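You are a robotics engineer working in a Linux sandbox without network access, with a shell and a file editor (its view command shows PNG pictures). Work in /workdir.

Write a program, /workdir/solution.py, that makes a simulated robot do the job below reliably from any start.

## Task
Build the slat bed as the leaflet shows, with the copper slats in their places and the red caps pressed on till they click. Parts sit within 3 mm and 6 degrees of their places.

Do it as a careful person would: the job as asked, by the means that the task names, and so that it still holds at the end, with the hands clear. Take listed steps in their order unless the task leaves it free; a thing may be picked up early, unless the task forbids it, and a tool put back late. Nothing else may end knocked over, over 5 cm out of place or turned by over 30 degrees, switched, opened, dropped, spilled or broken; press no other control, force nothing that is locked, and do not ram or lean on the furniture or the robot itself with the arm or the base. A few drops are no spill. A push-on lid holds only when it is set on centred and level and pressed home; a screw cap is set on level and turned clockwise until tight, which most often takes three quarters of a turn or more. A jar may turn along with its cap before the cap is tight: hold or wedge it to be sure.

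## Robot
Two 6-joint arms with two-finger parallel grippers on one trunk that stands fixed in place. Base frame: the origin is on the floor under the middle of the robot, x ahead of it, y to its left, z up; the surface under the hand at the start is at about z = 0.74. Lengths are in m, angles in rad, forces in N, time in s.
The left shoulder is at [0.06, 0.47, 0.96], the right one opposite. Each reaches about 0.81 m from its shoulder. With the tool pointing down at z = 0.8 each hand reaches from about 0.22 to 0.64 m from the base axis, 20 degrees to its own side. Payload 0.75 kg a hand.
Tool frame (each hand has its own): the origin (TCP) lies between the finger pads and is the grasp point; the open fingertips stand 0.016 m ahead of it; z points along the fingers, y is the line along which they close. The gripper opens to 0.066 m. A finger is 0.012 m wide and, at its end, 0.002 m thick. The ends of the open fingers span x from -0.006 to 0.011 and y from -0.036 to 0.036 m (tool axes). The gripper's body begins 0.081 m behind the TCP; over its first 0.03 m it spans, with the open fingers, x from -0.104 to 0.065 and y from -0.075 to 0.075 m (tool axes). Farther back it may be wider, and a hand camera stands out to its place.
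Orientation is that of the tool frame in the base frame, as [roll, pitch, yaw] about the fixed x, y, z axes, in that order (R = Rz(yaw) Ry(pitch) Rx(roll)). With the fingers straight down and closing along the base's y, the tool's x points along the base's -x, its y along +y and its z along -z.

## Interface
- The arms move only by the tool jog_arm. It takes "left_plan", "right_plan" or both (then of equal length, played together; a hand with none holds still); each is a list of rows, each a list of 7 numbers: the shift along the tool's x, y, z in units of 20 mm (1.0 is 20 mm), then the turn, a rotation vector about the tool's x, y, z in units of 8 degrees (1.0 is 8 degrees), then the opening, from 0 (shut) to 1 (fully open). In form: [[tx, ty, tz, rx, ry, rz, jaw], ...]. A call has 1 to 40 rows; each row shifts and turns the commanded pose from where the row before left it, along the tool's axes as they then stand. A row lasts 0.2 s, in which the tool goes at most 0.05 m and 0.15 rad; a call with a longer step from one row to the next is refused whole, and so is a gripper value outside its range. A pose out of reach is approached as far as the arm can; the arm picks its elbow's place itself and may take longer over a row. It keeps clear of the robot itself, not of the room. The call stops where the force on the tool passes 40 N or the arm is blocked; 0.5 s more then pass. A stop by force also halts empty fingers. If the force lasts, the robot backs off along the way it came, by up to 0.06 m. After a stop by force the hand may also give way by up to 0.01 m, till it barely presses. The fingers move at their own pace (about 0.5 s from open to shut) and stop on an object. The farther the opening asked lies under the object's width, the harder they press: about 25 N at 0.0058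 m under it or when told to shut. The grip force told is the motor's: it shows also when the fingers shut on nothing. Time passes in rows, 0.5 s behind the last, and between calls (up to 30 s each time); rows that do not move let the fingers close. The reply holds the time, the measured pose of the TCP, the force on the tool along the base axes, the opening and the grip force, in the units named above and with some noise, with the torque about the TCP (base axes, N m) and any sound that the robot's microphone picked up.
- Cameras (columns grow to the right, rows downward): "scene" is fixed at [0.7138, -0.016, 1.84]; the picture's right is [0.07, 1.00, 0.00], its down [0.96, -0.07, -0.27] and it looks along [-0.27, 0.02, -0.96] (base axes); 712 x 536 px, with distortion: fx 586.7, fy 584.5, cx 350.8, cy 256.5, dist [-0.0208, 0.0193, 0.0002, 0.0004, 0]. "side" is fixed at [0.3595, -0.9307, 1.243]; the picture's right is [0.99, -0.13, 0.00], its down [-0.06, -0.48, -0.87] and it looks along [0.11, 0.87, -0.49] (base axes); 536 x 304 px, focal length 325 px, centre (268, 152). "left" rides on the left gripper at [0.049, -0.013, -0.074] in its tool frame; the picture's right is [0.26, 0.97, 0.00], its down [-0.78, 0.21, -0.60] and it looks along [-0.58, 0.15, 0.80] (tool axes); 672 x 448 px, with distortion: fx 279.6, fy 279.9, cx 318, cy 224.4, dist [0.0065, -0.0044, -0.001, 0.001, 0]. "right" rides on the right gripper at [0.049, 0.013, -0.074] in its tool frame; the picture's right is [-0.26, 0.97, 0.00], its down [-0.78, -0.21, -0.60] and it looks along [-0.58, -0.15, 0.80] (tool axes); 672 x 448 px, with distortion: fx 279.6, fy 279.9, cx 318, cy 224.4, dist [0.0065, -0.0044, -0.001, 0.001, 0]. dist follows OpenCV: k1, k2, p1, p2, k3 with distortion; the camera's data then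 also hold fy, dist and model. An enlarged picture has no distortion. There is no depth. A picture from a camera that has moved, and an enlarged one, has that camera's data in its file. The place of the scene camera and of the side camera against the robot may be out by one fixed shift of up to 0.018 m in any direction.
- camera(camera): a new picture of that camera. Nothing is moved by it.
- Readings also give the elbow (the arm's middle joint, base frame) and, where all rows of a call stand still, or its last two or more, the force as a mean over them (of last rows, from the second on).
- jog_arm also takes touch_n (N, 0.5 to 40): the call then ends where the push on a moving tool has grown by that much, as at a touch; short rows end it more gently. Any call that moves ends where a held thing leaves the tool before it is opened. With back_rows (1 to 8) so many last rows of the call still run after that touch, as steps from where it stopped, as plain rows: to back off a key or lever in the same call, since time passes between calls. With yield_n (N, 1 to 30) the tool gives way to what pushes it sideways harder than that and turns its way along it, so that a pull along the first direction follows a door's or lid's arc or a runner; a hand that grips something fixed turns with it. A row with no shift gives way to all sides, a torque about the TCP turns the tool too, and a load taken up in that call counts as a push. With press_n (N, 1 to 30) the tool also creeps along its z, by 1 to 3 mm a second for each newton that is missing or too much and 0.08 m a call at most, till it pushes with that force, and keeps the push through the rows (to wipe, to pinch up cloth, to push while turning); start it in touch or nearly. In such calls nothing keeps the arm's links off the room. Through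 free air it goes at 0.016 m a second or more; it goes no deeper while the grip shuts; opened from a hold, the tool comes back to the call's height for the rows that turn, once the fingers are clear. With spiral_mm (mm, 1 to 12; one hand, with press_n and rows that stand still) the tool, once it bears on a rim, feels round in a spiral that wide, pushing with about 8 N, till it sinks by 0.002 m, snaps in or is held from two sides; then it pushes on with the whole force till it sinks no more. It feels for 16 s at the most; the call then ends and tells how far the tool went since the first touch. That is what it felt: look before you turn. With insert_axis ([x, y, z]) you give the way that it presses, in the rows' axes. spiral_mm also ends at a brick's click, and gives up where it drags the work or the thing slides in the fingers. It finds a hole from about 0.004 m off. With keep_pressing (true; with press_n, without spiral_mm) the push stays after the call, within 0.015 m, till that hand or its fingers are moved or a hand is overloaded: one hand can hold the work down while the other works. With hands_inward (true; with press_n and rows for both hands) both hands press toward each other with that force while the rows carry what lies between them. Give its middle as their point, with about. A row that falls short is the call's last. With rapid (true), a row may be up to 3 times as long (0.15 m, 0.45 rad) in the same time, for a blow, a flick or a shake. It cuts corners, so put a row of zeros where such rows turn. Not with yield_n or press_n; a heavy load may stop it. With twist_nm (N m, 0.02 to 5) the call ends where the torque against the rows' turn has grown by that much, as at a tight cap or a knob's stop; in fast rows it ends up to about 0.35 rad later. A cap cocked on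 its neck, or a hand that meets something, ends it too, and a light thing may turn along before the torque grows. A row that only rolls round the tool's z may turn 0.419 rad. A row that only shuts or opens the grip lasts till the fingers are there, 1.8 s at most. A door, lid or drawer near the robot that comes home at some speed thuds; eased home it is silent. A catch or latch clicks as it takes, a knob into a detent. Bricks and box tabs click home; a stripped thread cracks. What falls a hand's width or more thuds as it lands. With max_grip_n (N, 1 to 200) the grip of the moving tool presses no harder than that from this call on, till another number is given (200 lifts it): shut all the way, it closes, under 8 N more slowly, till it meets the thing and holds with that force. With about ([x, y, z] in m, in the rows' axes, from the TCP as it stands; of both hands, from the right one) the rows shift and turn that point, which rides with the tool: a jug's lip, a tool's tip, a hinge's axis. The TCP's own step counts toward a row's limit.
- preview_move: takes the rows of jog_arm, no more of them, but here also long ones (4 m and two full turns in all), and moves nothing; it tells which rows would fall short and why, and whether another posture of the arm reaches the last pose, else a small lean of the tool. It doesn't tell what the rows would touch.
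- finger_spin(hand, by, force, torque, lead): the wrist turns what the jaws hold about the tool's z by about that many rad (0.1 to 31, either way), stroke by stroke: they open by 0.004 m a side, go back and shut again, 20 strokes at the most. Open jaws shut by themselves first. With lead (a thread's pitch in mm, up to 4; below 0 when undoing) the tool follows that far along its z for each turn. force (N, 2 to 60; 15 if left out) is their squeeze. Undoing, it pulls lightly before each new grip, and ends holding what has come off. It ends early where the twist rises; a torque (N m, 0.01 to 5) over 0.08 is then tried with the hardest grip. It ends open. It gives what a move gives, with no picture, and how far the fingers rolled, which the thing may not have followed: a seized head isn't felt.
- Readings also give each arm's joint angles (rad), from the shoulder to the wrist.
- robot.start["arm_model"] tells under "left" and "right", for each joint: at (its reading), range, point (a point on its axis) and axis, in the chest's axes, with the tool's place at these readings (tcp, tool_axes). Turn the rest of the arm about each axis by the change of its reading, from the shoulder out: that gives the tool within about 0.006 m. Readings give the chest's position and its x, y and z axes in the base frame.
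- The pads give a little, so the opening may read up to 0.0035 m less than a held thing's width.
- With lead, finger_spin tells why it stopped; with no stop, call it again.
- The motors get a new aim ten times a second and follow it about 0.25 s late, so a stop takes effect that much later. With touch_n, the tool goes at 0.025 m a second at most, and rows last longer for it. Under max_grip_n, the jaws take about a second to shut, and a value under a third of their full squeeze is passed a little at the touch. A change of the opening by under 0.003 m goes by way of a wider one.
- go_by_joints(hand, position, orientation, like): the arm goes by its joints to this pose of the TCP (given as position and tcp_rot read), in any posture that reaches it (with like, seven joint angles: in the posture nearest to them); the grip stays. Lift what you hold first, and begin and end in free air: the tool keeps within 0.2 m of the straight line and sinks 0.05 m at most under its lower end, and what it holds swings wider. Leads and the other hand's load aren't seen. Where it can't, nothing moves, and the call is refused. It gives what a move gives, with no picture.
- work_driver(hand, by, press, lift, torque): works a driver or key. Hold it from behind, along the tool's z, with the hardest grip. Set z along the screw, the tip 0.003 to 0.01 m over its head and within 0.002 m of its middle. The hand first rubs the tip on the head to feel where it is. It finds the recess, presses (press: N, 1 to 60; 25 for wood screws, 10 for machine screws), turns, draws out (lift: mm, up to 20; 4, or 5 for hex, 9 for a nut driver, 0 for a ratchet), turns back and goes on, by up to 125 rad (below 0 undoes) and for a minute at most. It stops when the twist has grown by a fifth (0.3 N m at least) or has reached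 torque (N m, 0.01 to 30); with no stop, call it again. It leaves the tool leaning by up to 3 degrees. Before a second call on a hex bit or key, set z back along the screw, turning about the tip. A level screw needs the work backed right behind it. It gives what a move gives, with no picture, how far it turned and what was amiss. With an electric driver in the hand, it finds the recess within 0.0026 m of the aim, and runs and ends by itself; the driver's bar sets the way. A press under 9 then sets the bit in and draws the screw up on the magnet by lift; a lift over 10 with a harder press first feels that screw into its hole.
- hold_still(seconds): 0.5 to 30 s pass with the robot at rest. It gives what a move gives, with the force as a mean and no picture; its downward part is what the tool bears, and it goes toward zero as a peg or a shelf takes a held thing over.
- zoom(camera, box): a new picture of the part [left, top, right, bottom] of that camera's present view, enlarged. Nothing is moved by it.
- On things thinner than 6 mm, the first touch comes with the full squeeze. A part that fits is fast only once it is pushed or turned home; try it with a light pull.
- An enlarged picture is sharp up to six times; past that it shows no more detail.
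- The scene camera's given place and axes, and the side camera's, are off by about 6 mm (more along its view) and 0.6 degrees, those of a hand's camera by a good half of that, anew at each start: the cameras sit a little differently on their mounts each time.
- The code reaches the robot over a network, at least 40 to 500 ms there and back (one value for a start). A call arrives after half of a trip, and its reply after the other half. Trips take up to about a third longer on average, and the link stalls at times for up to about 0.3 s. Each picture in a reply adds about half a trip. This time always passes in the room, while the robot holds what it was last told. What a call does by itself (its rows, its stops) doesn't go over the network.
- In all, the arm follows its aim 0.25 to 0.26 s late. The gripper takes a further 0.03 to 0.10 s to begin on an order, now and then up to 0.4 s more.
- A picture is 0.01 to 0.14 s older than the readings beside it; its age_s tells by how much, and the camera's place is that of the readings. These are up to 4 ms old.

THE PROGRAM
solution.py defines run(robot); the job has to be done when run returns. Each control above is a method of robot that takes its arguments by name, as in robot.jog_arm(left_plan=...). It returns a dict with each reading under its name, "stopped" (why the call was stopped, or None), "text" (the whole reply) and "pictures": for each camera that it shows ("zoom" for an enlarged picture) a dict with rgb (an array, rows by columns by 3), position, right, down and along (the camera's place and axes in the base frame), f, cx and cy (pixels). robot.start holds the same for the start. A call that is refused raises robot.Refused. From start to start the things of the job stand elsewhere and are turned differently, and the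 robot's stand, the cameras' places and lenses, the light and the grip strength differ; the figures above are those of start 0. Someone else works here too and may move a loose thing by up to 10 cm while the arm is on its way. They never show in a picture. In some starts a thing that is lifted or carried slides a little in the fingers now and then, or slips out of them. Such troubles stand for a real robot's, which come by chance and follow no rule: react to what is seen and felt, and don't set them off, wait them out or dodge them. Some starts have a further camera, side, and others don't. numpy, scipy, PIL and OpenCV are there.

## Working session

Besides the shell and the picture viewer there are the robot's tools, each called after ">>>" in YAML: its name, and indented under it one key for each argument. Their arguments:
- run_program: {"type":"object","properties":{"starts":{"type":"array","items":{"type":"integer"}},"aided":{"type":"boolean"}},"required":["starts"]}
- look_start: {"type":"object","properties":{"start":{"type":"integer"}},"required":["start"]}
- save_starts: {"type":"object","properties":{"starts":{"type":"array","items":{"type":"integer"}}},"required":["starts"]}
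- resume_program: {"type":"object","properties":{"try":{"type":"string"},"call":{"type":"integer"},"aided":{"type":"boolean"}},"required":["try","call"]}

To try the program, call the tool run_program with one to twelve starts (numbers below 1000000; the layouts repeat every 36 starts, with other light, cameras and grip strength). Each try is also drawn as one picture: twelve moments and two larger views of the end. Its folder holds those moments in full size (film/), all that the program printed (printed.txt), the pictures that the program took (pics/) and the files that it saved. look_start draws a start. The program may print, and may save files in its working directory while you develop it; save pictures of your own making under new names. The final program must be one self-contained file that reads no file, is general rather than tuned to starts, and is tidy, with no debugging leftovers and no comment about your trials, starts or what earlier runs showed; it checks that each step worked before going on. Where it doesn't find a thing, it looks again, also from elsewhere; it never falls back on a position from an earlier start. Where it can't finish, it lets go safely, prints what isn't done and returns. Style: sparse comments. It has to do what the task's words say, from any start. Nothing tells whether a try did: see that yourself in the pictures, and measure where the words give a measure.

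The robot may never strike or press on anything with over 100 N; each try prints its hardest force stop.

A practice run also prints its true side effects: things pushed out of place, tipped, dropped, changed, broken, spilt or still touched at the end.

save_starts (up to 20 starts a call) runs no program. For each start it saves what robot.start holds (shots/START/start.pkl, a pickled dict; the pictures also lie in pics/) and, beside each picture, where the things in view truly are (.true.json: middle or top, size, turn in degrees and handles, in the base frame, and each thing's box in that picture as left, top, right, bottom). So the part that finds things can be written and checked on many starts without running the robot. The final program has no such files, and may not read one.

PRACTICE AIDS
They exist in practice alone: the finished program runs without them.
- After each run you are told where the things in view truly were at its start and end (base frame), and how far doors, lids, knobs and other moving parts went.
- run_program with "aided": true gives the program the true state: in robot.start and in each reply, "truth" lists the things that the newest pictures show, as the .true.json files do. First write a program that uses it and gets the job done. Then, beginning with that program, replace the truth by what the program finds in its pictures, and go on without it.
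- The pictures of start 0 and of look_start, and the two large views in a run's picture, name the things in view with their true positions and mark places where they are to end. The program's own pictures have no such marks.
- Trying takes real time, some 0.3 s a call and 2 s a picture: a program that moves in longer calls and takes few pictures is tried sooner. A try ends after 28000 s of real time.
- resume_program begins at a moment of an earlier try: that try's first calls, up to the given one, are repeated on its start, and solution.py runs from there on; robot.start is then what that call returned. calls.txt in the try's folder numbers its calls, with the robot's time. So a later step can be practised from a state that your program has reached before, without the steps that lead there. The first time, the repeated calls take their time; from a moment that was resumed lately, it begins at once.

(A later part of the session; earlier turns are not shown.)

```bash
        self.travel(arm, arm.need(raised(tool, CRUISE - T[2, 3])), [raised(tool, 0.01), raised(tool, -2 * MM)])
        self.release(arm, self.table)
        part.node.reset(self.grounded(part.T), ROUGH / 2)

    def move_cap(self, cap, spots):
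        for T in spots[:25]:
            legs = self.route(cap, T)
            if legs:
                arm, start, end = legs[0]
                grip = self.take(arm, cap, start.tool)
                return self.set_down(arm, end.tool @ inv(grip))
        raise Trouble("no place to stand a cap")

    def press(self, cap):
        """Pushes a cap down with the shut fingertips until it clicks."""
        top = raised(cap.T, CAP_TOP * MM)
        options = []
        for arm, heading, lean in itertools.product(self.arms, range(0, 360, 30), (0, 10, 20, 30, 40)):
            R = pointing(np.radians(heading), np.radians(lean))
            tool = pose(top[:3, 3] - R @ (0.009 if lean else 0.0035, 0, 0.0165), R)
            q = arm.solve(tool, 0.03)
            if q is not None and arm.solve(raised(tool, -0.04)) is not None:
                options.append((strain(q) + (lean / 30) ** 2 + 0.3 * abs(q - arm.q).max(), arm, tool))
        arm, tool = next(((arm, tool) for _, arm, tool in sorted(options, key=lambda o: o[0])
                          if gap(gripper(tool, 0), self.bodies(cap) + self.bounds, 0.005) >= 0.005), (None, None))
        if arm is None:
            raise Trouble("a cap is out of reach")
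        self.travel(arm, arm.need(raised(tool, 0.04)), opening=0)
        self.approach(arm, raised(tool, 0.004), raised(tool, 0.014), [PAD], 1.5 * MM)
        clicked, at = False, arm.T
        for depth in (0.012, 0.022, 0.032, 0.04):
            self.move(arm, arm.line(raised(tool, -depth), start=at))
            at, clicked = raised(tool, -depth), "click" in self.heard
            if clicked:
                break
        self.move(arm, arm.line(tool, raised(tool, 0.02), start=at))
        return clicked

    def fit(self, step):
        goal = self.frame.T @ step.seat
        loose = sorted((t for t in self.parts(step.name) if t.seat is None),
                       key=lambda t: np.linalg.norm(t.T[:3, 3] - goal[:3, 3]))
        part, legs = next(((t, legs) for t in loose if (legs := self.route(t, goal))), (loose[0], None))
        if legs is None and step.kind is CAP:
            taker = min(self.arms, key=lambda a: np.linalg.norm(a.shoulder - goal[:3, 3]))
            self.move_cap(part, sorted(self.free_spots(), key=lambda T: max(
                np.linalg.norm(arm.shoulder - T[:3, 3]) for arm in (taker, self.other(taker)))))
            legs = self.route(part, goal)
        if legs is None:
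            raise Trouble(f"no way to take the {part.name} to its place")
        self.current = part
        end = inv(self.frame.T) @ legs[-1].end.tool
        grip = self.take(legs[0].arm, part, legs[0].start.tool)
        if len(legs) > 1:
            self.travel(legs[0].arm, legs[0].end.q)
            legs[0].arm.pads.loosen(SLIP)
            grip = self.take(legs[1].arm, part, legs[0].end.tool @ inv(grip) @ inv(legs[0].end.tool @ inv(grip)) @ legs[1].start.tool)
        arm, goal = legs[-1].arm, end @ inv(grip)
        self.insert(arm, step, goal)
        self.move(arm, self.rise(arm))
        if step.kind is CAP:
            print("cap before", self.offset(part, goal) * 1e3)
            self.inspect(arm, part)
            print("cap seen", self.offset(part, goal) * 1e3)
            if not self.press(part):
                print("no click")
            part.node.loosen(spread((0.5, 0.5, 3), (1, 1, 0)))
        else:
            self.move(arm, [], FULL_OPENING)
        self.inspect(arm, part)
        if self.offset(part, goal).max() > 2.5 * MM and step.kind is not CAP:
            raise Trouble(f"the {part.name} does not sit right")
        part.seat = goal

    # ------------------------------------------------------------ the frame

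    def reach_cost(self, centres, yaws, reach):
        """How awkward the remaining steps are with the frame at each of these places."""
        lengthwise = np.c_[np.cos(yaws), np.sin(yaws)]
        crosswise = lengthwise[:, ::-1] * (-1, 1)
        total = 0
        for step in self.todo:
            supply = np.mean([t.T[:3, 3] for t in self.parts(step.name) if t.seat is None], axis=0)
            home = min(self.arms, key=lambda a: np.linalg.norm(a.shoulder - supply))
            spot = centres + step.seat[0, 3] * lengthwise + step.seat[1, 3] * crosswise
            axis = crosswise if step.kind is SLAT else lengthwise
            costs = []
            for arm in self.arms:
                way = spot - arm.shoulder[:2]
                distance = np.linalg.norm(way, axis=1)
                along = distance if step.kind is CAP else abs((way * axis).sum(1))
                spare = reach ** 2 - distance ** 2 + along ** 2
                stretch = np.maximum(0, along - np.sqrt(np.maximum(spare, 0))) / (0.125 if step.kind in (CAP, PAN) else 0.16)
                costs.append(np.where((spare < 0) | (stretch > 1), 30 + 100 * distance, stretch ** 2) + 0.35 * (arm is not home))
            total = total + np.minimum(*costs)
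        return total

    def frame_goal(self):
        """The place for the frame that best trades reach against the way there."""
        here = self.frame.T
        moves = corners(np.arange(-0.2, 0.021, 0.01), np.arange(-0.08, 0.081, 0.01), np.radians(range(-30, 31, 10)))
        moves[abs(moves) < 1e-9] = 0
        centres, yaws = here[:2, 3] + moves[:, :2], yaw_of(here) + moves[:, 2]
        fixed = [t for t in self.things if t.kind is not CAP and self.frame.node not in t.node.lineage()]
        points = np.vstack([carry(t.T, t.shape.skin[::3])[:, :2] for t in fixed])
        points = points[np.linalg.norm(points - here[:2, 3], axis=1) < 0.4]

        def room(move):
            local = (points - here[:2, 3] - move[:2]) @ rot_z(yaw_of(here) + move[2])[:2, :2]
            return (abs(local) - FRAME.high[:2]).max(1).min()

        near_side = centres[:, 0] - np.c_[abs(np.cos(yaws)), abs(np.sin(yaws))] @ FRAME.high[:2]
        cost = self.reach_cost(centres, yaws, 0.585) + 1.5 * moves.any(1) + 10 * np.linalg.norm(moves[:, :2], axis=1) \
            + 5 * abs(moves[:, 2]) + 30 * np.maximum(0, self.edge - near_side) + 100 * (centres[:, 0] < self.edge + 0.06)
        needed = min(0.015, room(np.zeros(3)) - 2 * MM)
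        best = next(i for i in np.argsort(cost) if all(room(moves[i] * share) >= needed for share in (1, 0.66, 0.33)))
        return flat(*centres[best], TABLE, yaws[best]) if moves[best].any() else None

    def sliding_grips(self, goal):
        """Grips on the frame's walls, for both hands if they can, that pull it straight to the goal."""
        here, obstacles = self.frame.T, self.bodies(self.frame, *self.contents(self.frame)) + self.bounds
        pull = (goal - here)[:3, 3] + (-1e-3, 0, 0)
        pull /= np.linalg.norm(pull)
        options = {arm: [] for arm in self.arms}
        for arm, (kind, yaw) in itertools.product(self.arms, ((LONG_WALL, 0), (END_WALL, np.pi / 2))):
            for hold in holds(arm, kind, here @ flat(0, 0, 0, yaw)):
                last = goal @ inv(here) @ hold.tool
                q = arm.solve(last, 0.06)
                if q is not None and hold.tool[:3, 3] @ pull > here[:3, 3] @ pull - 0.05 \
                        and self.has_room(kind, hold, kind.wide, self.bodies() + self.bounds) \
                        and gap(gripper(last, 0.03), obstacles, 0.008) >= 0.008:
                    lever = hold.tool[:3, 3] - here[:3, 3]
                    options[arm].append((0.5 * (hold.cost + strain(q)) - 5 * lever @ pull, np.cross(pull, lever)[2],
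                                         arm, kind, hold, q))
        teams = [(a[0] + b[0] + ((a[1] + b[1]) / 0.07) ** 2 + (0.15 / (abs(a[1] - b[1]) + 0.02)) ** 2, (a, b))
                 for a, b in itertools.product(*options.values())]
        teams += [(a[0] + (a[1] / 0.03) ** 2 + 12, (a,)) for arm in self.arms for a in options[arm]]
        for _, team in sorted(teams, key=lambda t: t[0]):
            stages = [[arm.bodies(hold.q, 0.035) for _, _, arm, _, hold, _ in team],
                      [arm.bodies(q, 0.035) for _, _, arm, _, _, q in team]]
            if len(team) == 1 or all(gap(*stage, 0.03) >= 0.03 for stage in stages):
                return [(arm, kind, hold.tool) for _, _, arm, kind, hold, _ in team]
        raise Trouble("the frame is out of reach")

    def slide(self, goal):
        team = self.sliding_grips(goal)
        hands = [arm for arm, _, _ in team]
        start = self.frame.T
        goal = inv(start) @ goal
        for arm, kind, tool in team:
            self.grasp(arm, self.frame, kind, self.frame.T @ inv(start) @ tool)
        goal, targets = self.frame.T @ goal, {arm: arm.T for arm in hands}
        for _ in range(14):
            here = self.frame.T
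            left = untwist(inv(here) @ goal)
            size = max(np.linalg.norm(left[:3]), abs(left[5]) * 0.2)
            if size < 0.006 or any(arm.miss(targets[arm], [PAD])[0] > 0.035 for arm in hands):
                break
            shift = here @ twist(left * min(1, 0.025 / size)) @ inv(here)
            before = np.mean([arm.T[:3, 3] for arm in hands], axis=0)
            self.send({arm: arm.lead([arm.need(between(targets[arm], shift @ targets[arm], share)) for share in eased(5)])
                       for arm in hands})
            targets = {arm: shift @ T for arm, T in targets.items()}
            moved = np.mean([arm.T[:3, 3] for arm in hands], axis=0) - before
            self.frame.node.reset(flat(*(here[:2, 3] + moved[:2]), TABLE, yaw_of(here)), ROUGH)
            self.follow_scene(self.frame)
            if not self.match(self.shoot(focus=self.around(self.frame)), [self.frame]):
                break
        self.send({arm: list(np.linspace(arm.aim, arm.q - trail(arm.q).mean(0), 4)[1:]) for arm in hands})
        for arm, kind, _ in team:
            self.move(arm, [], (kind.thickness + kind.wide) * MM)
        for arm in hands:
            self.move(arm, self.rise(arm))
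        self.frame.node.loosen(ROUGH / 3)
        for camera in [None] + hands:
            self.match(self.shoot(camera, None if camera else self.around(self.frame)), [self.frame])

    def place_frame(self):
        """Slides the frame to where every place in it can be reached, if it is not there."""
        for _ in range(3):
            goal = self.frame_goal()
            if goal is None:
                return
            swept = [(SWEEP, between(self.frame.T, goal, share)) for share in (0, 0.5, 1, 1.1)]
            for cap in self.parts("cap"):
                if cap.seat is None and gap([cap.body], swept) < 0.02:
                    self.move_cap(cap, sorted(self.free_spots(swept), key=lambda T: np.linalg.norm((T - cap.T)[:3, 3])))
            self.slide(goal)

    # ------------------------------------------------------------ the whole

    def build(self):
        self.survey()
        for arm in self.arms:
            self.calibrate(arm)
        self.place_frame()
        while self.todo:
            self.fit(self.todo[0])
            self.todo.pop(0)
        self.park()


def run(robot):
    job = Job(robot)
    job.build()
E
python - <<'E'
s=open('a_geometry.py').read()
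s=s.replace('''FRAME, HAND, LINK, BACKDROP = frame_shape(), hand_shape(), link_shape(), backdrop_shape()
''','''def sweep_shape():
    """The frame with room for the fingers that slide it."""
    s = Shape()
    s.block(rectangle(-160, 160, -98, 98, 0), rectangle(-160, 160, -98, 98, 60))
    return s.done()


FRAME, HAND, LINK, BACKDROP, SWEEP = frame_shape(), hand_shape(), link_shape(), backdrop_shape(), sweep_shape()
''')
open('a_geometry.py','w').write(s)
s=open('e_job.py').read()
s=s.replace("legs[0].end.tool @ inv(grip) @ inv(legs[0].end.tool @ inv(grip)) @ legs[1].start.tool)","part.T @ grip @ inv(legs[0].end.tool) @ legs[1].start.tool)")
open('e_job.py','w').write(s)
E
../dev/build.sh
```

```text
(no output)
```

```bash
cd /workdir; ls; wc -l src/*; cat dev/build.sh; ls dev; cat src/a_geometry.py
```

```text
dev
pics
runs
shots
solution.py
src
start0
v
  366 src/a_geometry.py
  372 src/b_vision.py
  253 src/c_arm.py
  141 src/d_cell.py
  557 src/e_job.py
 1689 total
#!/bin/sh
cd /workdir; cat src/[a-z]_*.py > dev/core.py
__pycache__
an1.py
band.py
build.sh
cal0.pkl
cal1.pkl
core.py
ctl.py
edges.pkl
geo.py
kin.py
lay.py
lib0.py
mont.py
rect.py
shapefit.py
t.py
t10.py
t11.py
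t12.py
t13.py
t14.py
t2.py
t3.py
t4.py
t5.py
t6.py
t7.py
t8.py
t9.py
vis.py
"""Builds the slat bed of the leaflet with both arms.

Things are located by fitting their edges to the camera pictures. One Kalman filter holds their
places together with the errors of the cameras and arms, so each picture also calibrates the robot.
"""
import functools
import itertools
from collections import namedtuple

import cv2
import numpy as np
from scipy.spatial import ConvexHull

cv2.setNumThreads(1)

MM = 1e-3
TABLE = 0.74
CRUISE = TABLE + 0.108          # nothing that travels hangs lower than this
COPPER_SLOTS = (3, 5, 6, 8)
PITCH = 26
FULL_OPENING = 0.066


class Trouble(Exception):
    """A step did not work out."""


# ---------------------------------------------------------------- poses

def pose(p=(0, 0, 0), R=None):
    T = np.eye(4)
    T[:3, 3] = p
    if R is not None:
        T[:3, :3] = R
    return T


def rot_y(a):
    c, s = np.cos(a), np.sin(a)
    return np.array([[c, 0, s], [0, 1, 0], [-s, 0, c]])


def rot_z(a):
    c, s = np.cos(a), np.sin(a)
    return np.array([[c, -s, 0], [s, c, 0], [0, 0, 1]])


def flat(x, y, z, yaw=0.0):
    return pose((x, y, z), rot_z(yaw))


def yaw_of(T):
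    return np.arctan2(T[1, 0], T[0, 0])


def twist(v):
    return pose(v[:3], cv2.Rodrigues(np.array(v[3:], float))[0])


def untwist(T):
    return np.r_[T[:3, 3], cv2.Rodrigues(T[:3, :3])[0].ravel()]


def inv(T):
    return pose(-T[:3, 3] @ T[:3, :3], T[:3, :3].T)


def carry(T, points):
    return np.asarray(points) @ T[:3, :3].T + T[:3, 3]


def raised(T, height):
    return pose((0, 0, height)) @ T


def backed(T, distance):
    return T @ pose((0, 0, -distance))


def between(A, B, share):
    return A @ twist(share * untwist(inv(A) @ B))


def pointing(heading, lean):
    """Tool axes for fingers that point down and lean toward a heading."""
    return rot_z(heading) @ rot_y(np.pi - lean)


def spread(mm, degrees):
    return np.r_[np.broadcast_to(mm, 3) * MM, np.radians(np.broadcast_to(degrees, 3))]


# ---------------------------------------------------------------- shapes (in mm)

def corners(xs, ys, zs):
    return np.array(list(itertools.product(xs, ys, zs)), float)


def rectangle(x0, x1, y0, y1, z):
    return [(x0, y0, z), (x1, y0, z), (x1, y1, z), (x0, y1, z)]


def rounded(half_x, half_y, radius, z):
    return [(sx * (half_x - radius) + radius * np.cos(a), sy * (half_y - radius) + radius * np.sin(a), z)
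            for k, (sx, sy) in enumerate([(1, 1), (-1, 1), (-1, -1), (1, -1)])
            for a in (k + np.arange(4) / 3) * np.pi / 2]


def circle(x, y, z, radius, n):
    return [(x + radius * np.cos(a), y + radius * np.sin(a), z) for a in np.arange(n) * 2 * np.pi / n]


def along_edges(edges, step):
    """Points along line segments, with their directions, segment numbers and spacings."""
    first, run = edges[:, 0], edges[:, 1] - edges[:, 0]
    length = np.linalg.norm(run, axis=1)
    count = np.maximum(1, (length / step).astype(int))
    k = np.repeat(np.arange(len(edges)), count)
    share = (np.arange(len(k)) - np.repeat(np.cumsum(count) - count, count) + 0.5) / count[k]
    return first[k] + run[k] * share[:, None], (run / length[:, None])[k], k, (length / count)[k]


class Shape:
    """Edges to be seen, and convex solids that hide things or collide."""

    def __init__(self):
        self.edges, self.hulls, self.posts = [], [], []

    def line(self, points, closed=False):
        points = np.array(points, float) * MM
        self.edges += list(zip(points, np.roll(points, -1, 0)))[:None if closed else -1]

    def solid(self, points):
        self.hulls.append(np.array(points, float) * MM)

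    def prism(self, near, far):
        self.line(near, True)
        self.line(far, True)
        for pair in zip(near, far):
            self.line(pair)

    def plate(self, profile, thickness):
        self.prism(*([(x, y, z) for x, z in profile] for y in (-thickness / 2, thickness / 2)))

    def block(self, near, far):
        self.prism(near, far)
        self.solid(near + far)

    def post(self, x, y, radius, z0, z1):
        self.posts.append(np.array([x, y, radius, z0, z1]) * MM)
        self.solid(circle(x, y, z0, radius, 8) + circle(x, y, z1, radius, 8))

    def done(self):
        self.edges = np.array(self.edges)
        planes = [np.unique(ConvexHull(h).equations.round(7), axis=0) for h in self.hulls]
        most = max(map(len, planes))
        self.planes = np.array([np.resize(p, (most, 4)) for p in planes])
        vertices = np.vstack(self.hulls)
        self.low, self.high = vertices.min(0), vertices.max(0)
        self.box = corners(*zip(self.low, self.high))
        self.vertices = vertices
        self.skin = np.vstack([vertices, along_edges(self.edges, 5 * MM)[0]])
        return self


FLOOR, BLOCK_TOP, PIN_TOP, COMB_Y, PIN_X, PIN_Y = 6.9, 49.4, 66, 54, 143, 76
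COMB_TOP, NOTCH_FLOOR, FENCE_BASE, CAP_TOP = 38.3, 20.5, 4.5, 16.8
NOTCHES = (np.arange(10) - 4.5) * PITCH
TRAY_SIZE, TRAY_FLOOR, HOLDER_FLOOR, TRAY_COMBS = (170, 137.5), 5, 9, (107.5, 77.5)
RACK_SIZE = (100, 138.5)


def frame_shape():
    s = Shape()
    length, width, wall, inner, block = 152, 90, 43.2, 86.4, (136.2, 148)
    s.line(rectangle(-length, length, -width, width, 2.9), True)
    s.line(rectangle(-block[0], block[0], -inner, inner, FLOOR), True)
    s.solid(corners((-length, length), (-width, width), (0, FLOOR)))
    near, far, top, bevel = COMB_Y - 2.5, COMB_Y + 2.5, BLOCK_TOP, 2
    middle = [(-near, FLOOR), (-near, top - bevel), (bevel - near, top), (near - bevel, top),
              (near, top - bevel), (near, FLOOR)]
    outer = [(far, FLOOR), (far, top - bevel), (far + bevel, top), (86, top), (86, FLOOR)]
    for e in (1, -1):
        s.line([(-length, e * width, 2.9), (-length, e * width, wall), (length, e * width, wall),
                (length, e * width, 2.9)])
        s.line([(-block[0], e * inner, wall), (block[0], e * inner, wall)])
        s.line([(e * length, -inner, 45.4), (e * length, inner, 45.4)])
        s.solid(corners((-length, length), (e * width, e * inner), (0, wall)))
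        s.solid(corners((e * length, e * block[1]), (-inner, inner), (0, 45.4)))
        for profile in (middle, outer, [(-y, z) for y, z in outer]):
            s.line([(e * block[0], y, z) for y, z in profile])
            s.line([(e * block[1], y, z) for y, z in profile[1:-1]])
            for y, z in profile[1:-1]:
                s.line([(e * x, y, z) for x in block])
            s.solid([(e * x, y, z) for y, z in profile for x in block])
        for y in (PIN_Y, -PIN_Y):
            s.post(e * PIN_X, y, 3.5, top, PIN_TOP - 1.1)
            s.line(circle(e * PIN_X, y, PIN_TOP - 1.1, 3.5, 12), True)
            s.line(circle(e * PIN_X, y, PIN_TOP, 2.4, 8), True)
    return s.done()


def pan_shape():
    s = Shape()
    s.line(rounded(100, 37, 6, 19), True)
    s.line(rounded(97.5, 34.5, 4, 19), True)
    s.line(rounded(100, 37, 6, 0.5), True)
    s.solid(corners((-97, 97), (-34, 34), (0, 2)))
    for e in (1, -1):
        s.solid(corners((-94, 94), (e * 34.7, e * 36.8), (0, 19)))
        s.solid(corners((e * 97.7, e * 99.8), (-31, 31), (0, 19)))
    return s.done()


def comb_shape():
    s = Shape()
    length, top, bevel = 147, COMB_TOP, 2
    profile = [(length, top), (length, bevel), (length - bevel, 0), (bevel - length, 0),
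               (-length, bevel), (-length, top)]
    for x in NOTCHES:
        profile += [(x - 4, top), (x - 2, top - bevel), (x - 2, NOTCH_FLOOR), (x + 2, NOTCH_FLOOR),
                    (x + 2, top - bevel), (x + 4, top)]
    s.plate(profile, 4)
    s.solid(corners((bevel - length, length - bevel), (-2, 2), (0, NOTCH_FLOOR)))
    for a, b in zip(np.r_[-length, NOTCHES + 2], np.r_[NOTCHES - 2, length]):
        tooth = [(a, bevel), (b, bevel), (a, top - bevel), (b, top - bevel), (a + bevel, top), (b - bevel, top)]
        s.solid([(x, y, z) for x, z in tooth for y in (-2, 2)])
    return s.done()


def slat_shape():
    s = Shape()
    half = [(83, 0), (85, 2), (85, 19.2), (64, 19.2), (64, 37.6), (62, 39.6)]
    s.plate(half + [(-x, z) for x, z in half[::-1]], 2.6)
    for piece in (half[:3], [(64, 0)] + half[4:]):
        s.solid([(e * x, y, z) for x, z in piece for e in (1, -1) for y in (-1.3, 1.3)])
    return s.done()


def fence_shape():
    s = Shape()
    s.block(rectangle(-152, 152, -10, 10, 0), rectangle(-152, 152, -10, 10, FENCE_BASE))
    s.block(rectangle(-104.6, 104.6, -2.8, 2.8, FENCE_BASE), rectangle(-104.6, 104.6, -2.8, 2.8, 35.3))
    for x in (PIN_X, -PIN_X):
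        s.line(circle(x, 0, FENCE_BASE, 4.3, 12), True)
    return s.done()


def cap_shape():
    s = Shape()
    s.post(0, 0, 8, 0, CAP_TOP - 0.8)
    s.line(circle(0, 0, CAP_TOP - 0.8, 8, 16), True)
    s.line(circle(0, 0, 0, 8, 16), True)
    return s.done()


def tray_shape(size, holders):
    s = Shape()
    x, y = size
    s.line(rounded(x, y, 12, 9), True)
    s.line(rounded(x - 4, y - 4, 8, 9), True)
    s.solid(corners((4 - x, x - 4), (4 - y, y - 4), (0, TRAY_FLOOR)))
    for e in (1, -1):
        s.solid(corners((12 - x, x - 12), (e * (y - 4), e * y), (0, 9)))
        s.solid(corners((e * (x - 4), e * x), (12 - y, y - 12), (0, 9)))
        s.solid(corners((e * (holders[0] - 5), e * (holders[0] + 5)), holders[1:], (TRAY_FLOOR, 20)))
    return s.done()


@functools.lru_cache(None)
def finger_shape(opening_mm):
    s = Shape()
    g = opening_mm / 2
    levels = [(16.5, -3, 10, 0, 2.5), (0, -9, 13, 0, 9), (-22, -18, 18, 1.5, 20), (-46, -29, 31, 4, 29),
              (-75, -24, 24, 6, 29)]
    for e in (1, -1):
        faces = [rectangle(x0, x1, e * (g + y0), e * (g + y1), z) for z, x0, x1, y0, y1 in levels]
        for near, far in zip(faces, faces[1:]):
            s.block(near, far)
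    return s.done()


def hand_shape():
    s = Shape()
    s.block(rectangle(-24, 24, -78, 78, -73), rectangle(-36, 33, -78, 78, -102))
    s.block(rectangle(-42, 42, -40, 40, -102), rectangle(-42, 42, -42, 42, -235))
    s.block(rectangle(-110, -40, -27, 27, -92), rectangle(-120, -40, -27, 27, -122))
    s.block(rectangle(-120, -40, -27, 27, -122), rectangle(-82, -40, -27, 27, -141))
    s.block(rectangle(42, 62, -27, 27, -70), rectangle(24, 68, -27, 27, -94))
    return s.done()


def link_shape():
    s = Shape()
    s.block(rectangle(-45, 45, -50, 50, -45), rectangle(-40, 40, -42, 42, 300))
    return s.done()


def backdrop_shape():
    """Space kept free for what stands behind the work, such as the leaflet."""
    s = Shape()
    s.block(rectangle(0, 300, -900, 900, 0), rectangle(130, 300, -900, 900, 330))
    return s.done()


def sweep_shape():
    """The frame with room for the fingers that slide it."""
    s = Shape()
    s.block(rectangle(-160, 160, -98, 98, 0), rectangle(-160, 160, -98, 98, 60))
    return s.done()


FRAME, HAND, LINK, BACKDROP, SWEEP = frame_shape(), hand_shape(), link_shape(), backdrop_shape(), sweep_shape()
TRAY, RACK = tray_shape(TRAY_SIZE, (100, 65, 120)), tray_shape(RACK_SIZE, (50, -128, 128))

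# tip: height of the fingertips on the part; offsets, walls: where it may be gripped; turns: symmetry;
# wide, slack: opening added to take it and to let it go; play: room that it has in its place
Kind = namedtuple("Kind", "name shape thickness tip offsets walls turns wide slack play")
PAN = Kind("pan", pan_shape(), 2.7, 4.5, (-40, -20, 0, 20, 40), (35.8, -35.8), 2, 18, 10, 0.9)
COMB = Kind("comb", comb_shape(), 4, 16, (-52, -26, 0, 26, 52), (0,), 2, 16, 7, 1.2)
SLAT = Kind("slat", slat_shape(), 2.6, 18, (-40, -27, -14, 0, 14, 27, 40), (0,), 2, 13, 7, 1.4)
FENCE = Kind("fence", fence_shape(), 5.6, 15, (-50, -25, 0, 25, 50), (0,), 2, 18, 6, 0.9)
CAP = Kind("cap", cap_shape(), 16, 3, (0,), (0,), 12, 20, 10, 0.8)


def distance_to(shape, T, points, limit):
    local = (points - T[:3, 3]) @ T[:3, :3]
    local = local[((local > shape.low - limit) & (local < shape.high + limit)).all(1)]
    if not len(local):
        return limit
    planes = shape.planes.reshape(-1, 4)
    depth = (local @ planes[:, :3].T + planes[:, 3]).reshape(len(local), *shape.planes.shape[:2])
    return min(limit, depth.max(2).min())


def gap(these, those, limit=0.02):
    """Least distance, up to the limit, between two lists of (shape, pose)."""
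    for (a, A), (b, B) in itertools.product(these, those):
        box = carry(inv(A) @ B, b.box)
        if (box.min(0) < a.high + limit).all() and (box.max(0) > a.low - limit).all():
            limit = min(distance_to(a, A, carry(B, b.skin), limit), distance_to(b, B, carry(A, a.skin), limit))
            if limit <= 0:
                break
    return limit


def lowest(bodies):
    return min((shape.vertices @ T[2, :3]).min() + T[2, 3] for shape, T in bodies)


def hidden(eye, points, bodies):
    """Which points the bodies hide from the eye."""
    out = np.zeros(len(points), bool)
    for shape, T in bodies:
        origin, rays = (eye - T[:3, 3]) @ T[:3, :3], (points - eye) @ T[:3, :3] + 1e-12
        a, b = (shape.low - origin) / rays, (shape.high - origin) / rays
        enter, leave = np.minimum(a, b).max(1), np.maximum(a, b).min(1)
        near = np.flatnonzero(~out & (np.maximum(enter, 0) < np.minimum(leave, 1)))
        if len(near):
            height = shape.planes[..., :3] @ origin + shape.planes[..., 3] + 0.35 * MM
            outside = height.max(1) > 0.004
            planes = shape.planes[outside]
            slope = (rays[near] @ planes[..., :3].reshape(-1, 3).T).reshape(len(near), *planes.shape[:2])
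            t = -height[outside] / (slope + 1e-15)
            out[near] = (np.where(slope < 0, t, 0).max(2) < np.where(slope >= 0, t, 1).min(2)).any(1)
    return out
```

```bash
cd /workdir; cat src/b_vision.py
```

```text
# ---------------------------------------------------------------- estimation

class World:
    """Deviations of all uncertain poses from their nominal values, with one joint covariance."""

    def __init__(self):
        self.x = np.zeros(0)
        self.cov = np.zeros((0, 0))

    def allot(self):
        self.x, self.cov = np.pad(self.x, (0, 6)), np.pad(self.cov, (0, 6))
        return np.arange(len(self.x) - 6, len(self.x))


class Node:
    """An uncertain pose in the frame of its parent."""

    def __init__(self, world, nominal, sigma, parent=None):
        self.world, self.slots = world, world.allot()
        self.reset(nominal, sigma, parent)

    def reset(self, nominal, sigma, parent=None):
        self.nominal, self.parent = nominal, parent
        self.fade(0, sigma)

    def fade(self, keep, sigma):
        self.world.x[self.slots] *= keep
        self.world.cov[self.slots] *= keep
        self.world.cov[:, self.slots] *= keep
        self.loosen(sigma * np.sqrt(1 - keep ** 2))

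    def loosen(self, sigma):
        self.world.cov[self.slots, self.slots] += sigma ** 2

    @property
    def local(self):
        return self.nominal @ twist(self.world.x[self.slots])

    @property
    def T(self):
        return self.local if self.parent is None else self.parent.T @ self.local

    def lineage(self):
        return [self] + (self.parent.lineage() if self.parent else [])

    def axes(self):
        """Twists in the world (velocity at its origin, spin) per unit of the six deviations."""
        T = self.T
        R = T[:3, :3]
        return np.block([[R, np.cross(T[:3, 3], R.T).T], [np.zeros((3, 3)), R]])

    def sensitivity(self):
        out = np.zeros((6, len(self.world.x)))
        for node in self.lineage():
            out[:, node.slots] = node.axes()
        return out


def doubt(node, other, points):
    """Greatest level standard deviation of points riding on one node, against another."""
    S = node.sensitivity() - other.sensitivity()
    moves = S[:3] + np.cross(S[3:].T, np.asarray(points)[:, None]).transpose(0, 2, 1)
    return np.sqrt(((moves[:, :2] @ node.world.cov) * moves[:, :2]).sum(2).max())


class Thing:
    def __init__(self, name, shape, node, kind=None):
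        self.name, self.shape, self.node, self.kind = name, shape, node, kind
        self.seat = None

    @property
    def T(self):
        return self.node.T

    @property
    def body(self):
        return self.shape, self.T

    def box(self):
        return carry(self.T, self.shape.box)


# ---------------------------------------------------------------- pictures

class View:
    def __init__(self, picture, node):
        self.node, self.rgb, self.f = node, picture["rgb"], picture["f"]
        self.centre = np.array([picture["cx"], picture["cy"]]) - 0.5
        self.size = np.array(self.rgb.shape[1::-1])
        if "dist" in picture:
            K = np.array([[self.f, 0, self.centre[0]], [0, picture["fy"], self.centre[1]], [0, 0, 1]])
            square = K.copy()
            square[1, 1] = self.f
            self.rgb = cv2.undistort(self.rgb, K, np.array(picture["dist"], float), None, square)
        self.log = cv2.GaussianBlur(np.log(self.rgb.astype("f4") + 12), (0, 0), 0.7)
        self.maps = {}

    def pixel(self, points):
        local = carry(inv(self.node.T), points)
        return self.centre + self.f * local[..., :2] / np.maximum(local[..., 2:], 1e-3)

    def colour(self, points):
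        u = self.pixel(points).astype("f4").reshape(-1, points.shape[-2], 2)
        return cv2.remap(self.log, u[..., 0], u[..., 1], cv2.INTER_LINEAR).reshape(points.shape)

    def edge_map(self, radius):
        """Edge strength in eight directions, smeared by the radius, on a grid of half that radius."""
        if radius not in self.maps:
            cell = radius // 2
            gx, gy = (cv2.Sobel(self.log, -1, *d, scale=1 / 8) for d in ((1, 0), (0, 1)))
            xx, xy, yy = (gx * gx).mean(2), (gx * gy).mean(2), (gy * gy).mean(2)
            strength, angle = np.sqrt(xx + yy), 0.5 * np.arctan2(2 * xy, xx - yy)
            U, V = np.meshgrid(*(np.arange(n, dtype="f4") for n in self.size))
            dx, dy = np.cos(angle), np.sin(angle)
            ridge = strength > 0.012
            for e in (1, -1):
                ridge &= strength >= cv2.remap(strength, U + e * dx, V + e * dy, cv2.INTER_LINEAR)
            y, x = np.nonzero(ridge)
            weight = 1 / (1 + (0.03 / strength[y, x]) ** 2)
            maps = np.zeros((8, self.size[1] // cell + 1, self.size[0] // cell + 1), "f4")
            for k, m in enumerate(maps):
                np.maximum.at(m, (y // cell, x // cell),
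                              weight * np.maximum(0, np.cos(2 * angle[y, x] - k * np.pi / 4)) ** 4)
                m[:] = cv2.GaussianBlur(cv2.dilate(m, np.ones((3, 3), "u1")), (0, 0), 1.2)
                m -= 0.5 * cv2.blur(m, (17, 17))
            self.maps[radius] = maps
        return self.maps[radius]

    def edges_across(self, u, normal, reach):
        """Offsets and weights of the picture's edges along short lines through the pixels."""
        steps = np.arange(-reach - 1, reach + 1.01, 0.5)
        profile = 0
        for side in (-1.5, 0, 1.5):
            at = u[:, None] + normal[:, None] * steps[:, None] + side * normal[:, None, ::-1] * (1, -1)
            at = at.astype("f4")
            profile = profile + cv2.remap(self.log, at[..., 0], at[..., 1], cv2.INTER_CUBIC,
                                          borderMode=cv2.BORDER_REPLICATE) / 3
        slope = np.sqrt(((profile[:, 2:] - profile[:, :-2]) ** 2).mean(2))
        left, mid, right = slope[:, :-2], slope[:, 1:-1], slope[:, 2:]
        weight = ((mid > left) & (mid >= right) & (mid > 0.012)) * mid ** 2 / (mid ** 2 + 0.03 ** 2)
        offset = steps[2:-2] + 0.25 * (left - right) / np.minimum(left - 2 * mid + right, -1e-9) * (weight > 0)
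        best = np.argsort(-weight, 1)[:, :3]
        return np.take_along_axis(offset, best, 1), np.take_along_axis(weight, best, 1)

    def outline(self, thing, bodies, spacing=6):
        """Points on the visible edges of a thing, in its frame, with directions and weights."""
        camera, T = self.node.T, thing.T
        eye, edges = carry(inv(T), camera[:3, 3]), [thing.shape.edges]
        for x, y, radius, z0, z1 in thing.shape.posts:
            dx, dy = eye[:2] - (x, y)
            if np.hypot(dx, dy) > 1.2 * radius:
                for a in np.arctan2(dy, dx) + np.array([1, -1]) * np.arccos(radius / np.hypot(dx, dy)):
                    edges.append([[(x + radius * np.cos(a), y + radius * np.sin(a), z) for z in (z0, z1)]])
        points, directions, k, step = along_edges(np.vstack(edges), 1.2 * MM)
        M = inv(camera) @ T
        local, run = carry(M, points), directions @ M[:3, :3].T
        z = np.maximum(local[:, 2:], 1e-3)
        u = self.centre + self.f * local[:, :2] / z
        stride = self.f * np.linalg.norm(run[:, :2] - local[:, :2] * run[:, 2:] / z, axis=1) / z[:, 0] * step
        stride *= (z[:, 0] > 0.02) & (u > 3).all(1) & (u < self.size - 4).all(1)
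        total = np.bincount(k, stride)
        reached = np.cumsum(stride) - (np.cumsum(total) - total)[k]
        every = (total / np.clip(total // spacing, 1, 40))[k] + 1e-9
        i = np.flatnonzero((np.floor(reached / every + 0.5) > np.floor((reached - stride) / every + 0.5))
                           & (total[k] > 2.5) & (stride > 0))
        i = i[~hidden(camera[:3, 3], carry(T, points[i]), bodies)]
        weight = 1 / np.sqrt(np.maximum(1, np.bincount(k[i], minlength=1)[k[i]] / 4))
        return points[i], directions[i], weight * min(1, 40 / (weight.sum() + 1e-9))


class Fit:
    """Moves the world's estimate until the edges of some things lie on those of one picture."""

    def __init__(self, view, things, bodies):
        self.view, self.things, self.bodies = view, things, bodies
        self.world = world = view.node.world
        nodes = {n for leaf in [view.node] + [t.node for t in things] for n in leaf.lineage()}
        slots = np.sort(np.concatenate([n.slots for n in nodes]))
        variance, axes = np.linalg.eigh(world.cov[np.ix_(slots, slots)])
        live = variance > 1e-12
        self.gain = world.cov[:, slots] @ (axes[:, live] / np.sqrt(variance[live]))
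        self.origin, self.z = world.x.copy(), np.zeros(live.sum())
        self.share, self.count = dict.fromkeys(things, 0.0), dict.fromkeys(things, 0)
        self.posterior = np.eye(len(self.z))
        if self.sample():
            self.solve()
        world.x = self.origin.copy()

    def accept(self):
        self.put(self.z)
        self.world.cov -= self.gain @ (np.eye(len(self.z)) - self.posterior) @ self.gain.T

    def put(self, z):
        self.z = z
        self.world.x = self.origin + self.gain @ z

    def sample(self):
        bodies = self.bodies()
        sets = [(thing, *self.view.outline(thing, bodies)) for thing in self.things]
        self.sets = [s for s in sets if len(s[1])]
        return bool(self.sets)

    def project(self):
        """Pixels of the edge points, their normals, and how the pixels move with z."""
        camera, eye, out = self.view.node.T, self.view.node.sensitivity(), []
        for thing, points, directions, _ in self.sets:
            T = thing.T
            at = carry(T, points)
            local, run = carry(inv(camera), at), directions @ (camera[:3, :3].T @ T[:3, :3]).T
            slant = local[:, :2] / local[:, 2:]
            tangent = run[:, :2] - slant * run[:, 2:]
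            normal = tangent[:, ::-1] * (-1, 1) / (np.linalg.norm(tangent, axis=1)[:, None] + 1e-12)
            shift = (camera[:3, :2].T - slant[:, :, None] * camera[:3, 2]) * self.view.f / local[:, 2:, None]
            motion = np.concatenate([shift, np.cross(at[:, None], shift)], 2)
            out.append((self.view.centre + self.view.f * slant, normal, motion,
                        (thing.node.sensitivity() - eye) @ self.gain))
        return out

    def search(self):
        """Starting points for the fit, found by a coarse to fine random search."""
        rng, sets = np.random.default_rng(0), self.project()
        picks = [slice(None, None, 1 + len(s[0]) * len(sets) // 320) for s in sets]
        u, normal = (np.vstack([s[k][i] for s, i in zip(sets, picks)]) for k in (0, 1))
        moves = np.vstack([s[2][i] @ s[3] for s, i in zip(sets, picks)])
        facing = np.round(np.arctan2(normal[:, 1], normal[:, 0]) * 8 / np.pi).astype(int)[:, None] % 8
        _, size, axes = np.linalg.svd(moves.reshape(-1, len(self.z)) / np.sqrt(len(u)), full_matrices=False)
        size, axes = size[size > 0.6], axes[size > 0.6]
        if np.linalg.norm(size) < 2:
            return []
        moves, u = (moves @ axes.T).astype("f4"), u.astype("f4")[..., None] + 0.5

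        def value(trials, radius):
            maps = self.view.edge_map(radius)
            cell = ((u + moves @ trials.T.astype("f4")) / (radius // 2)).astype("i4")
            found = maps[facing, cell[:, 1].clip(0, maps.shape[1] - 1), cell[:, 0].clip(0, maps.shape[2] - 1)]
            return found.mean(0) - 0.003 * (trials ** 2).sum(1)

        radius = int(np.clip(2 ** np.ceil(np.log2(np.linalg.norm(size) / 3.5)), 2, 16))
        trials = 1.2 * rng.normal(size=(600 * min(radius, 4), len(size)))
        trials[0] = 0
        while radius >= 2:
            for _ in range(2):
                trials, best = trials[np.argsort(-value(trials, radius))[:400]], []
                while len(trials) and len(best) < 20:
                    best.append(trials[0])
                    trials = trials[np.linalg.norm((trials - trials[0]) * size, axis=1) > radius]
                trials = np.repeat(best, 30, 0)
                trials += rng.normal(size=trials.shape) * np.minimum(0.5, 0.4 * radius / size)
                trials = np.vstack([best, trials])
            radius //= 2
        return [b @ axes for b in best[:4]]

    def refine(self, reach):
        sets = self.project()
        J = np.vstack([np.einsum("ni,nij->nj", normal, motion) @ S for _, normal, motion, S in sets])
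        offset, weight = self.view.edges_across(*(np.vstack([s[k] for s in sets]) for k in (0, 1)), reach)
        trust = np.concatenate([s[3] for s in self.sets])
        step = np.zeros(len(self.z))
        for sigma in np.geomspace(max(reach / 2, 0.8), 0.8, 6):
            match = weight * np.exp(-0.5 * ((offset - (J @ step)[:, None]) / sigma) ** 2)
            total = match.sum(1) + 1e-9
            strength = trust * total / (total + 0.15) / sigma ** 2
            H = (J.T * strength) @ J + np.eye(len(step))
            step = np.linalg.solve(H, J.T @ (strength * (match * offset).sum(1) / total) - self.z)
        self.put(self.z + step)
        self.posterior = np.linalg.inv(H)
        hits = np.split(match.max(1), np.cumsum([len(s[1]) for s in self.sets])[:-1])
        self.share, self.count = dict.fromkeys(self.things, 0.0), dict.fromkeys(self.things, 0)
        for (thing, *_), hit in zip(self.sets, hits):
            self.share[thing], self.count[thing] = hit.mean(), len(hit)
        return np.average([h.mean() for h in hits], weights=[s[3].sum() for s in self.sets]) \
            - 0.002 * self.z @ self.z

    def solve(self):
        tried = []
        for z in [self.z] + self.search():
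            self.put(z)
            self.refine(4)
            tried.append((self.refine(2.5), self.z))
        self.put(max(tried, key=lambda t: t[0])[1])
        if self.sample():
            for reach in (3, 2, 2):
                self.score = self.refine(reach)


# ---------------------------------------------------------------- rough search

class Chart:
    """A picture laid flat on a level above the table."""
    CELL = 0.003
    X, Y = np.meshgrid(np.arange(0.15, 0.85, CELL), np.arange(-0.95, 0.7, CELL), indexing="ij")

    def __init__(self, view, height):
        self.z = TABLE + height * MM
        log = view.colour(np.dstack([self.X, self.Y, np.full_like(self.X, self.z)]))
        self.valid = cv2.erode((log.min(2) > 2.6).astype("u1"), np.ones((3, 3), "u1")) > 0
        self.log = log
        red, green, blue = log.transpose(2, 0, 1)
        self.warm, self.yellow = red - green, green - blue
        wood = self.valid & (self.X > 0.38) & (abs(self.Y + 0.1) < 0.5) & (self.warm > 0.03)
        for tint in (self.warm, self.yellow):
            tint -= np.median(tint[wood]) if wood.any() else 0

    def table_edge(self):
        tint = (self.warm + self.yellow)[:, abs(self.Y[0] + 0.1) < 0.5]
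        step = np.median(tint[3:] - tint[:-3], axis=1)
        return self.X[np.argmax(step[:100]), 0] + 1.5 * self.CELL

    def rectangles(self, half, mask, edge_weight, count):
        """The best places for a rectangle that has edges all round and is filled with the mask."""
        gx, gy = (cv2.Sobel(self.log, -1, *d, scale=1 / 8) * self.valid[..., None] for d in ((0, 1), (1, 0)))
        layers = np.dstack([(gx * gx).mean(2), (gx * gy).mean(2), (gy * gy).mean(2), mask * self.valid])
        a, b = (int(round(h * MM / self.CELL)) for h in half)
        rows, columns = np.nonzero(cv2.blur(layers[..., 3], (2 * b + 1, 2 * b + 1)) > 0.1)
        if not len(rows):
            return []
        hull = cv2.convexHull(np.c_[rows, columns].astype("f4"))[:, 0]
        found = []
        for yaw in np.radians(np.arange(0, 180, 1.5)):
            R = rot_z(yaw)[:2, :2]
            low = (hull @ R).min(0) - (a + 3, b + 3)
            size = ((hull @ R).max(0) - low + (a + 4, b + 4)).astype(int)
            M = np.c_[R[::-1, ::-1], (R @ low)[::-1]]
            turned = cv2.warpAffine(layers.astype("f4"), M, tuple(size[::-1].tolist()),
                                    flags=cv2.WARP_INVERSE_MAP | cv2.INTER_LINEAR)
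            xx, xy, yy, inside = cv2.split(turned)
            c, s = map(float, R[:, 0])
            lengthwise = c * c * xx + 2 * c * s * xy + s * s * yy
            crosswise = xx + yy - lengthwise
            soft = xx + yy + 0.025 ** 2
            ends = cv2.blur(np.maximum(lengthwise - crosswise, 0) / soft, (2 * b - 1, 2)) + 0.03
            sides = cv2.blur(np.maximum(crosswise - lengthwise, 0) / soft, (2, 2 * a - 1)) + 0.03
            edges = ends[:-2 * a, b:-b] * ends[2 * a:, b:-b] * sides[a:-a, :-2 * b] * sides[a:-a, 2 * b:]
            score = edges ** (edge_weight / 4) * cv2.blur(inside, (2 * b + 1, 2 * a + 1))[a:-a, b:-b]
            for _ in range(count):
                _, best, _, (j, i) = cv2.minMaxLoc(score)
                found.append((best, *(R @ (low + (i + a, j + b)) * self.CELL + (self.X[0, 0], self.Y[0, 0])), yaw))
                score[max(0, i - a):i + a, max(0, j - b - 2):j + b + 2] = 0
        kept = []
        for score, x, y, yaw in sorted(found, reverse=True):
            local = [abs(carry(inv(T), (x, y, TABLE)))[:2] for T in kept]
            if score > 0.02 and all((d > np.array(half) * MM * (0.5, 1)).any() for d in local):
                kept.append(flat(x, y, TABLE, yaw))
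            if len(kept) == count:
                break
        return kept

    def red_spots(self):
        red = self.valid & (self.warm > 0.15) & (self.yellow < -0.05) & (self.warm - self.yellow > 0.38)
        _, _, stats, centres = cv2.connectedComponentsWithStats(red.astype("u1"))
        return [flat(self.X[0, 0] + i * self.CELL, self.Y[0, 0] + j * self.CELL, TABLE)
                for (_, _, w, h, area), (j, i) in sorted(zip(stats[1:], centres[1:]), key=lambda s: -s[0][4])
                if area >= 7 and max(w, h) <= 14]


def candidates(view, name):
    """Likely places of a thing on the table, best first."""
    chart = Chart(view, {"frame": 40, "pan": 22, "fence": 12, "cap": 12}.get(name, 8))
    grey = chart.warm + chart.yellow < -0.13
    if name == "frame":
        return chart.rectangles((152, 90), chart.warm < -0.24, 0.3, 2)
    if name == "tray":
        return chart.rectangles(TRAY_SIZE, grey & (chart.warm > -0.24), 1, 2)
    if name == "rack":
        return chart.rectangles(RACK_SIZE, (grey | (chart.warm > 0.2)) & (chart.warm > -0.26), 1, 3)
    if name == "pan":
        return chart.rectangles((99, 36), grey & (chart.warm > -0.26), 1, 4)
    if name == "fence":
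        return chart.rectangles((152, 10), (chart.yellow > 0.28) & (chart.warm < 0.25), 0.3, 3)
    return chart.red_spots()
```

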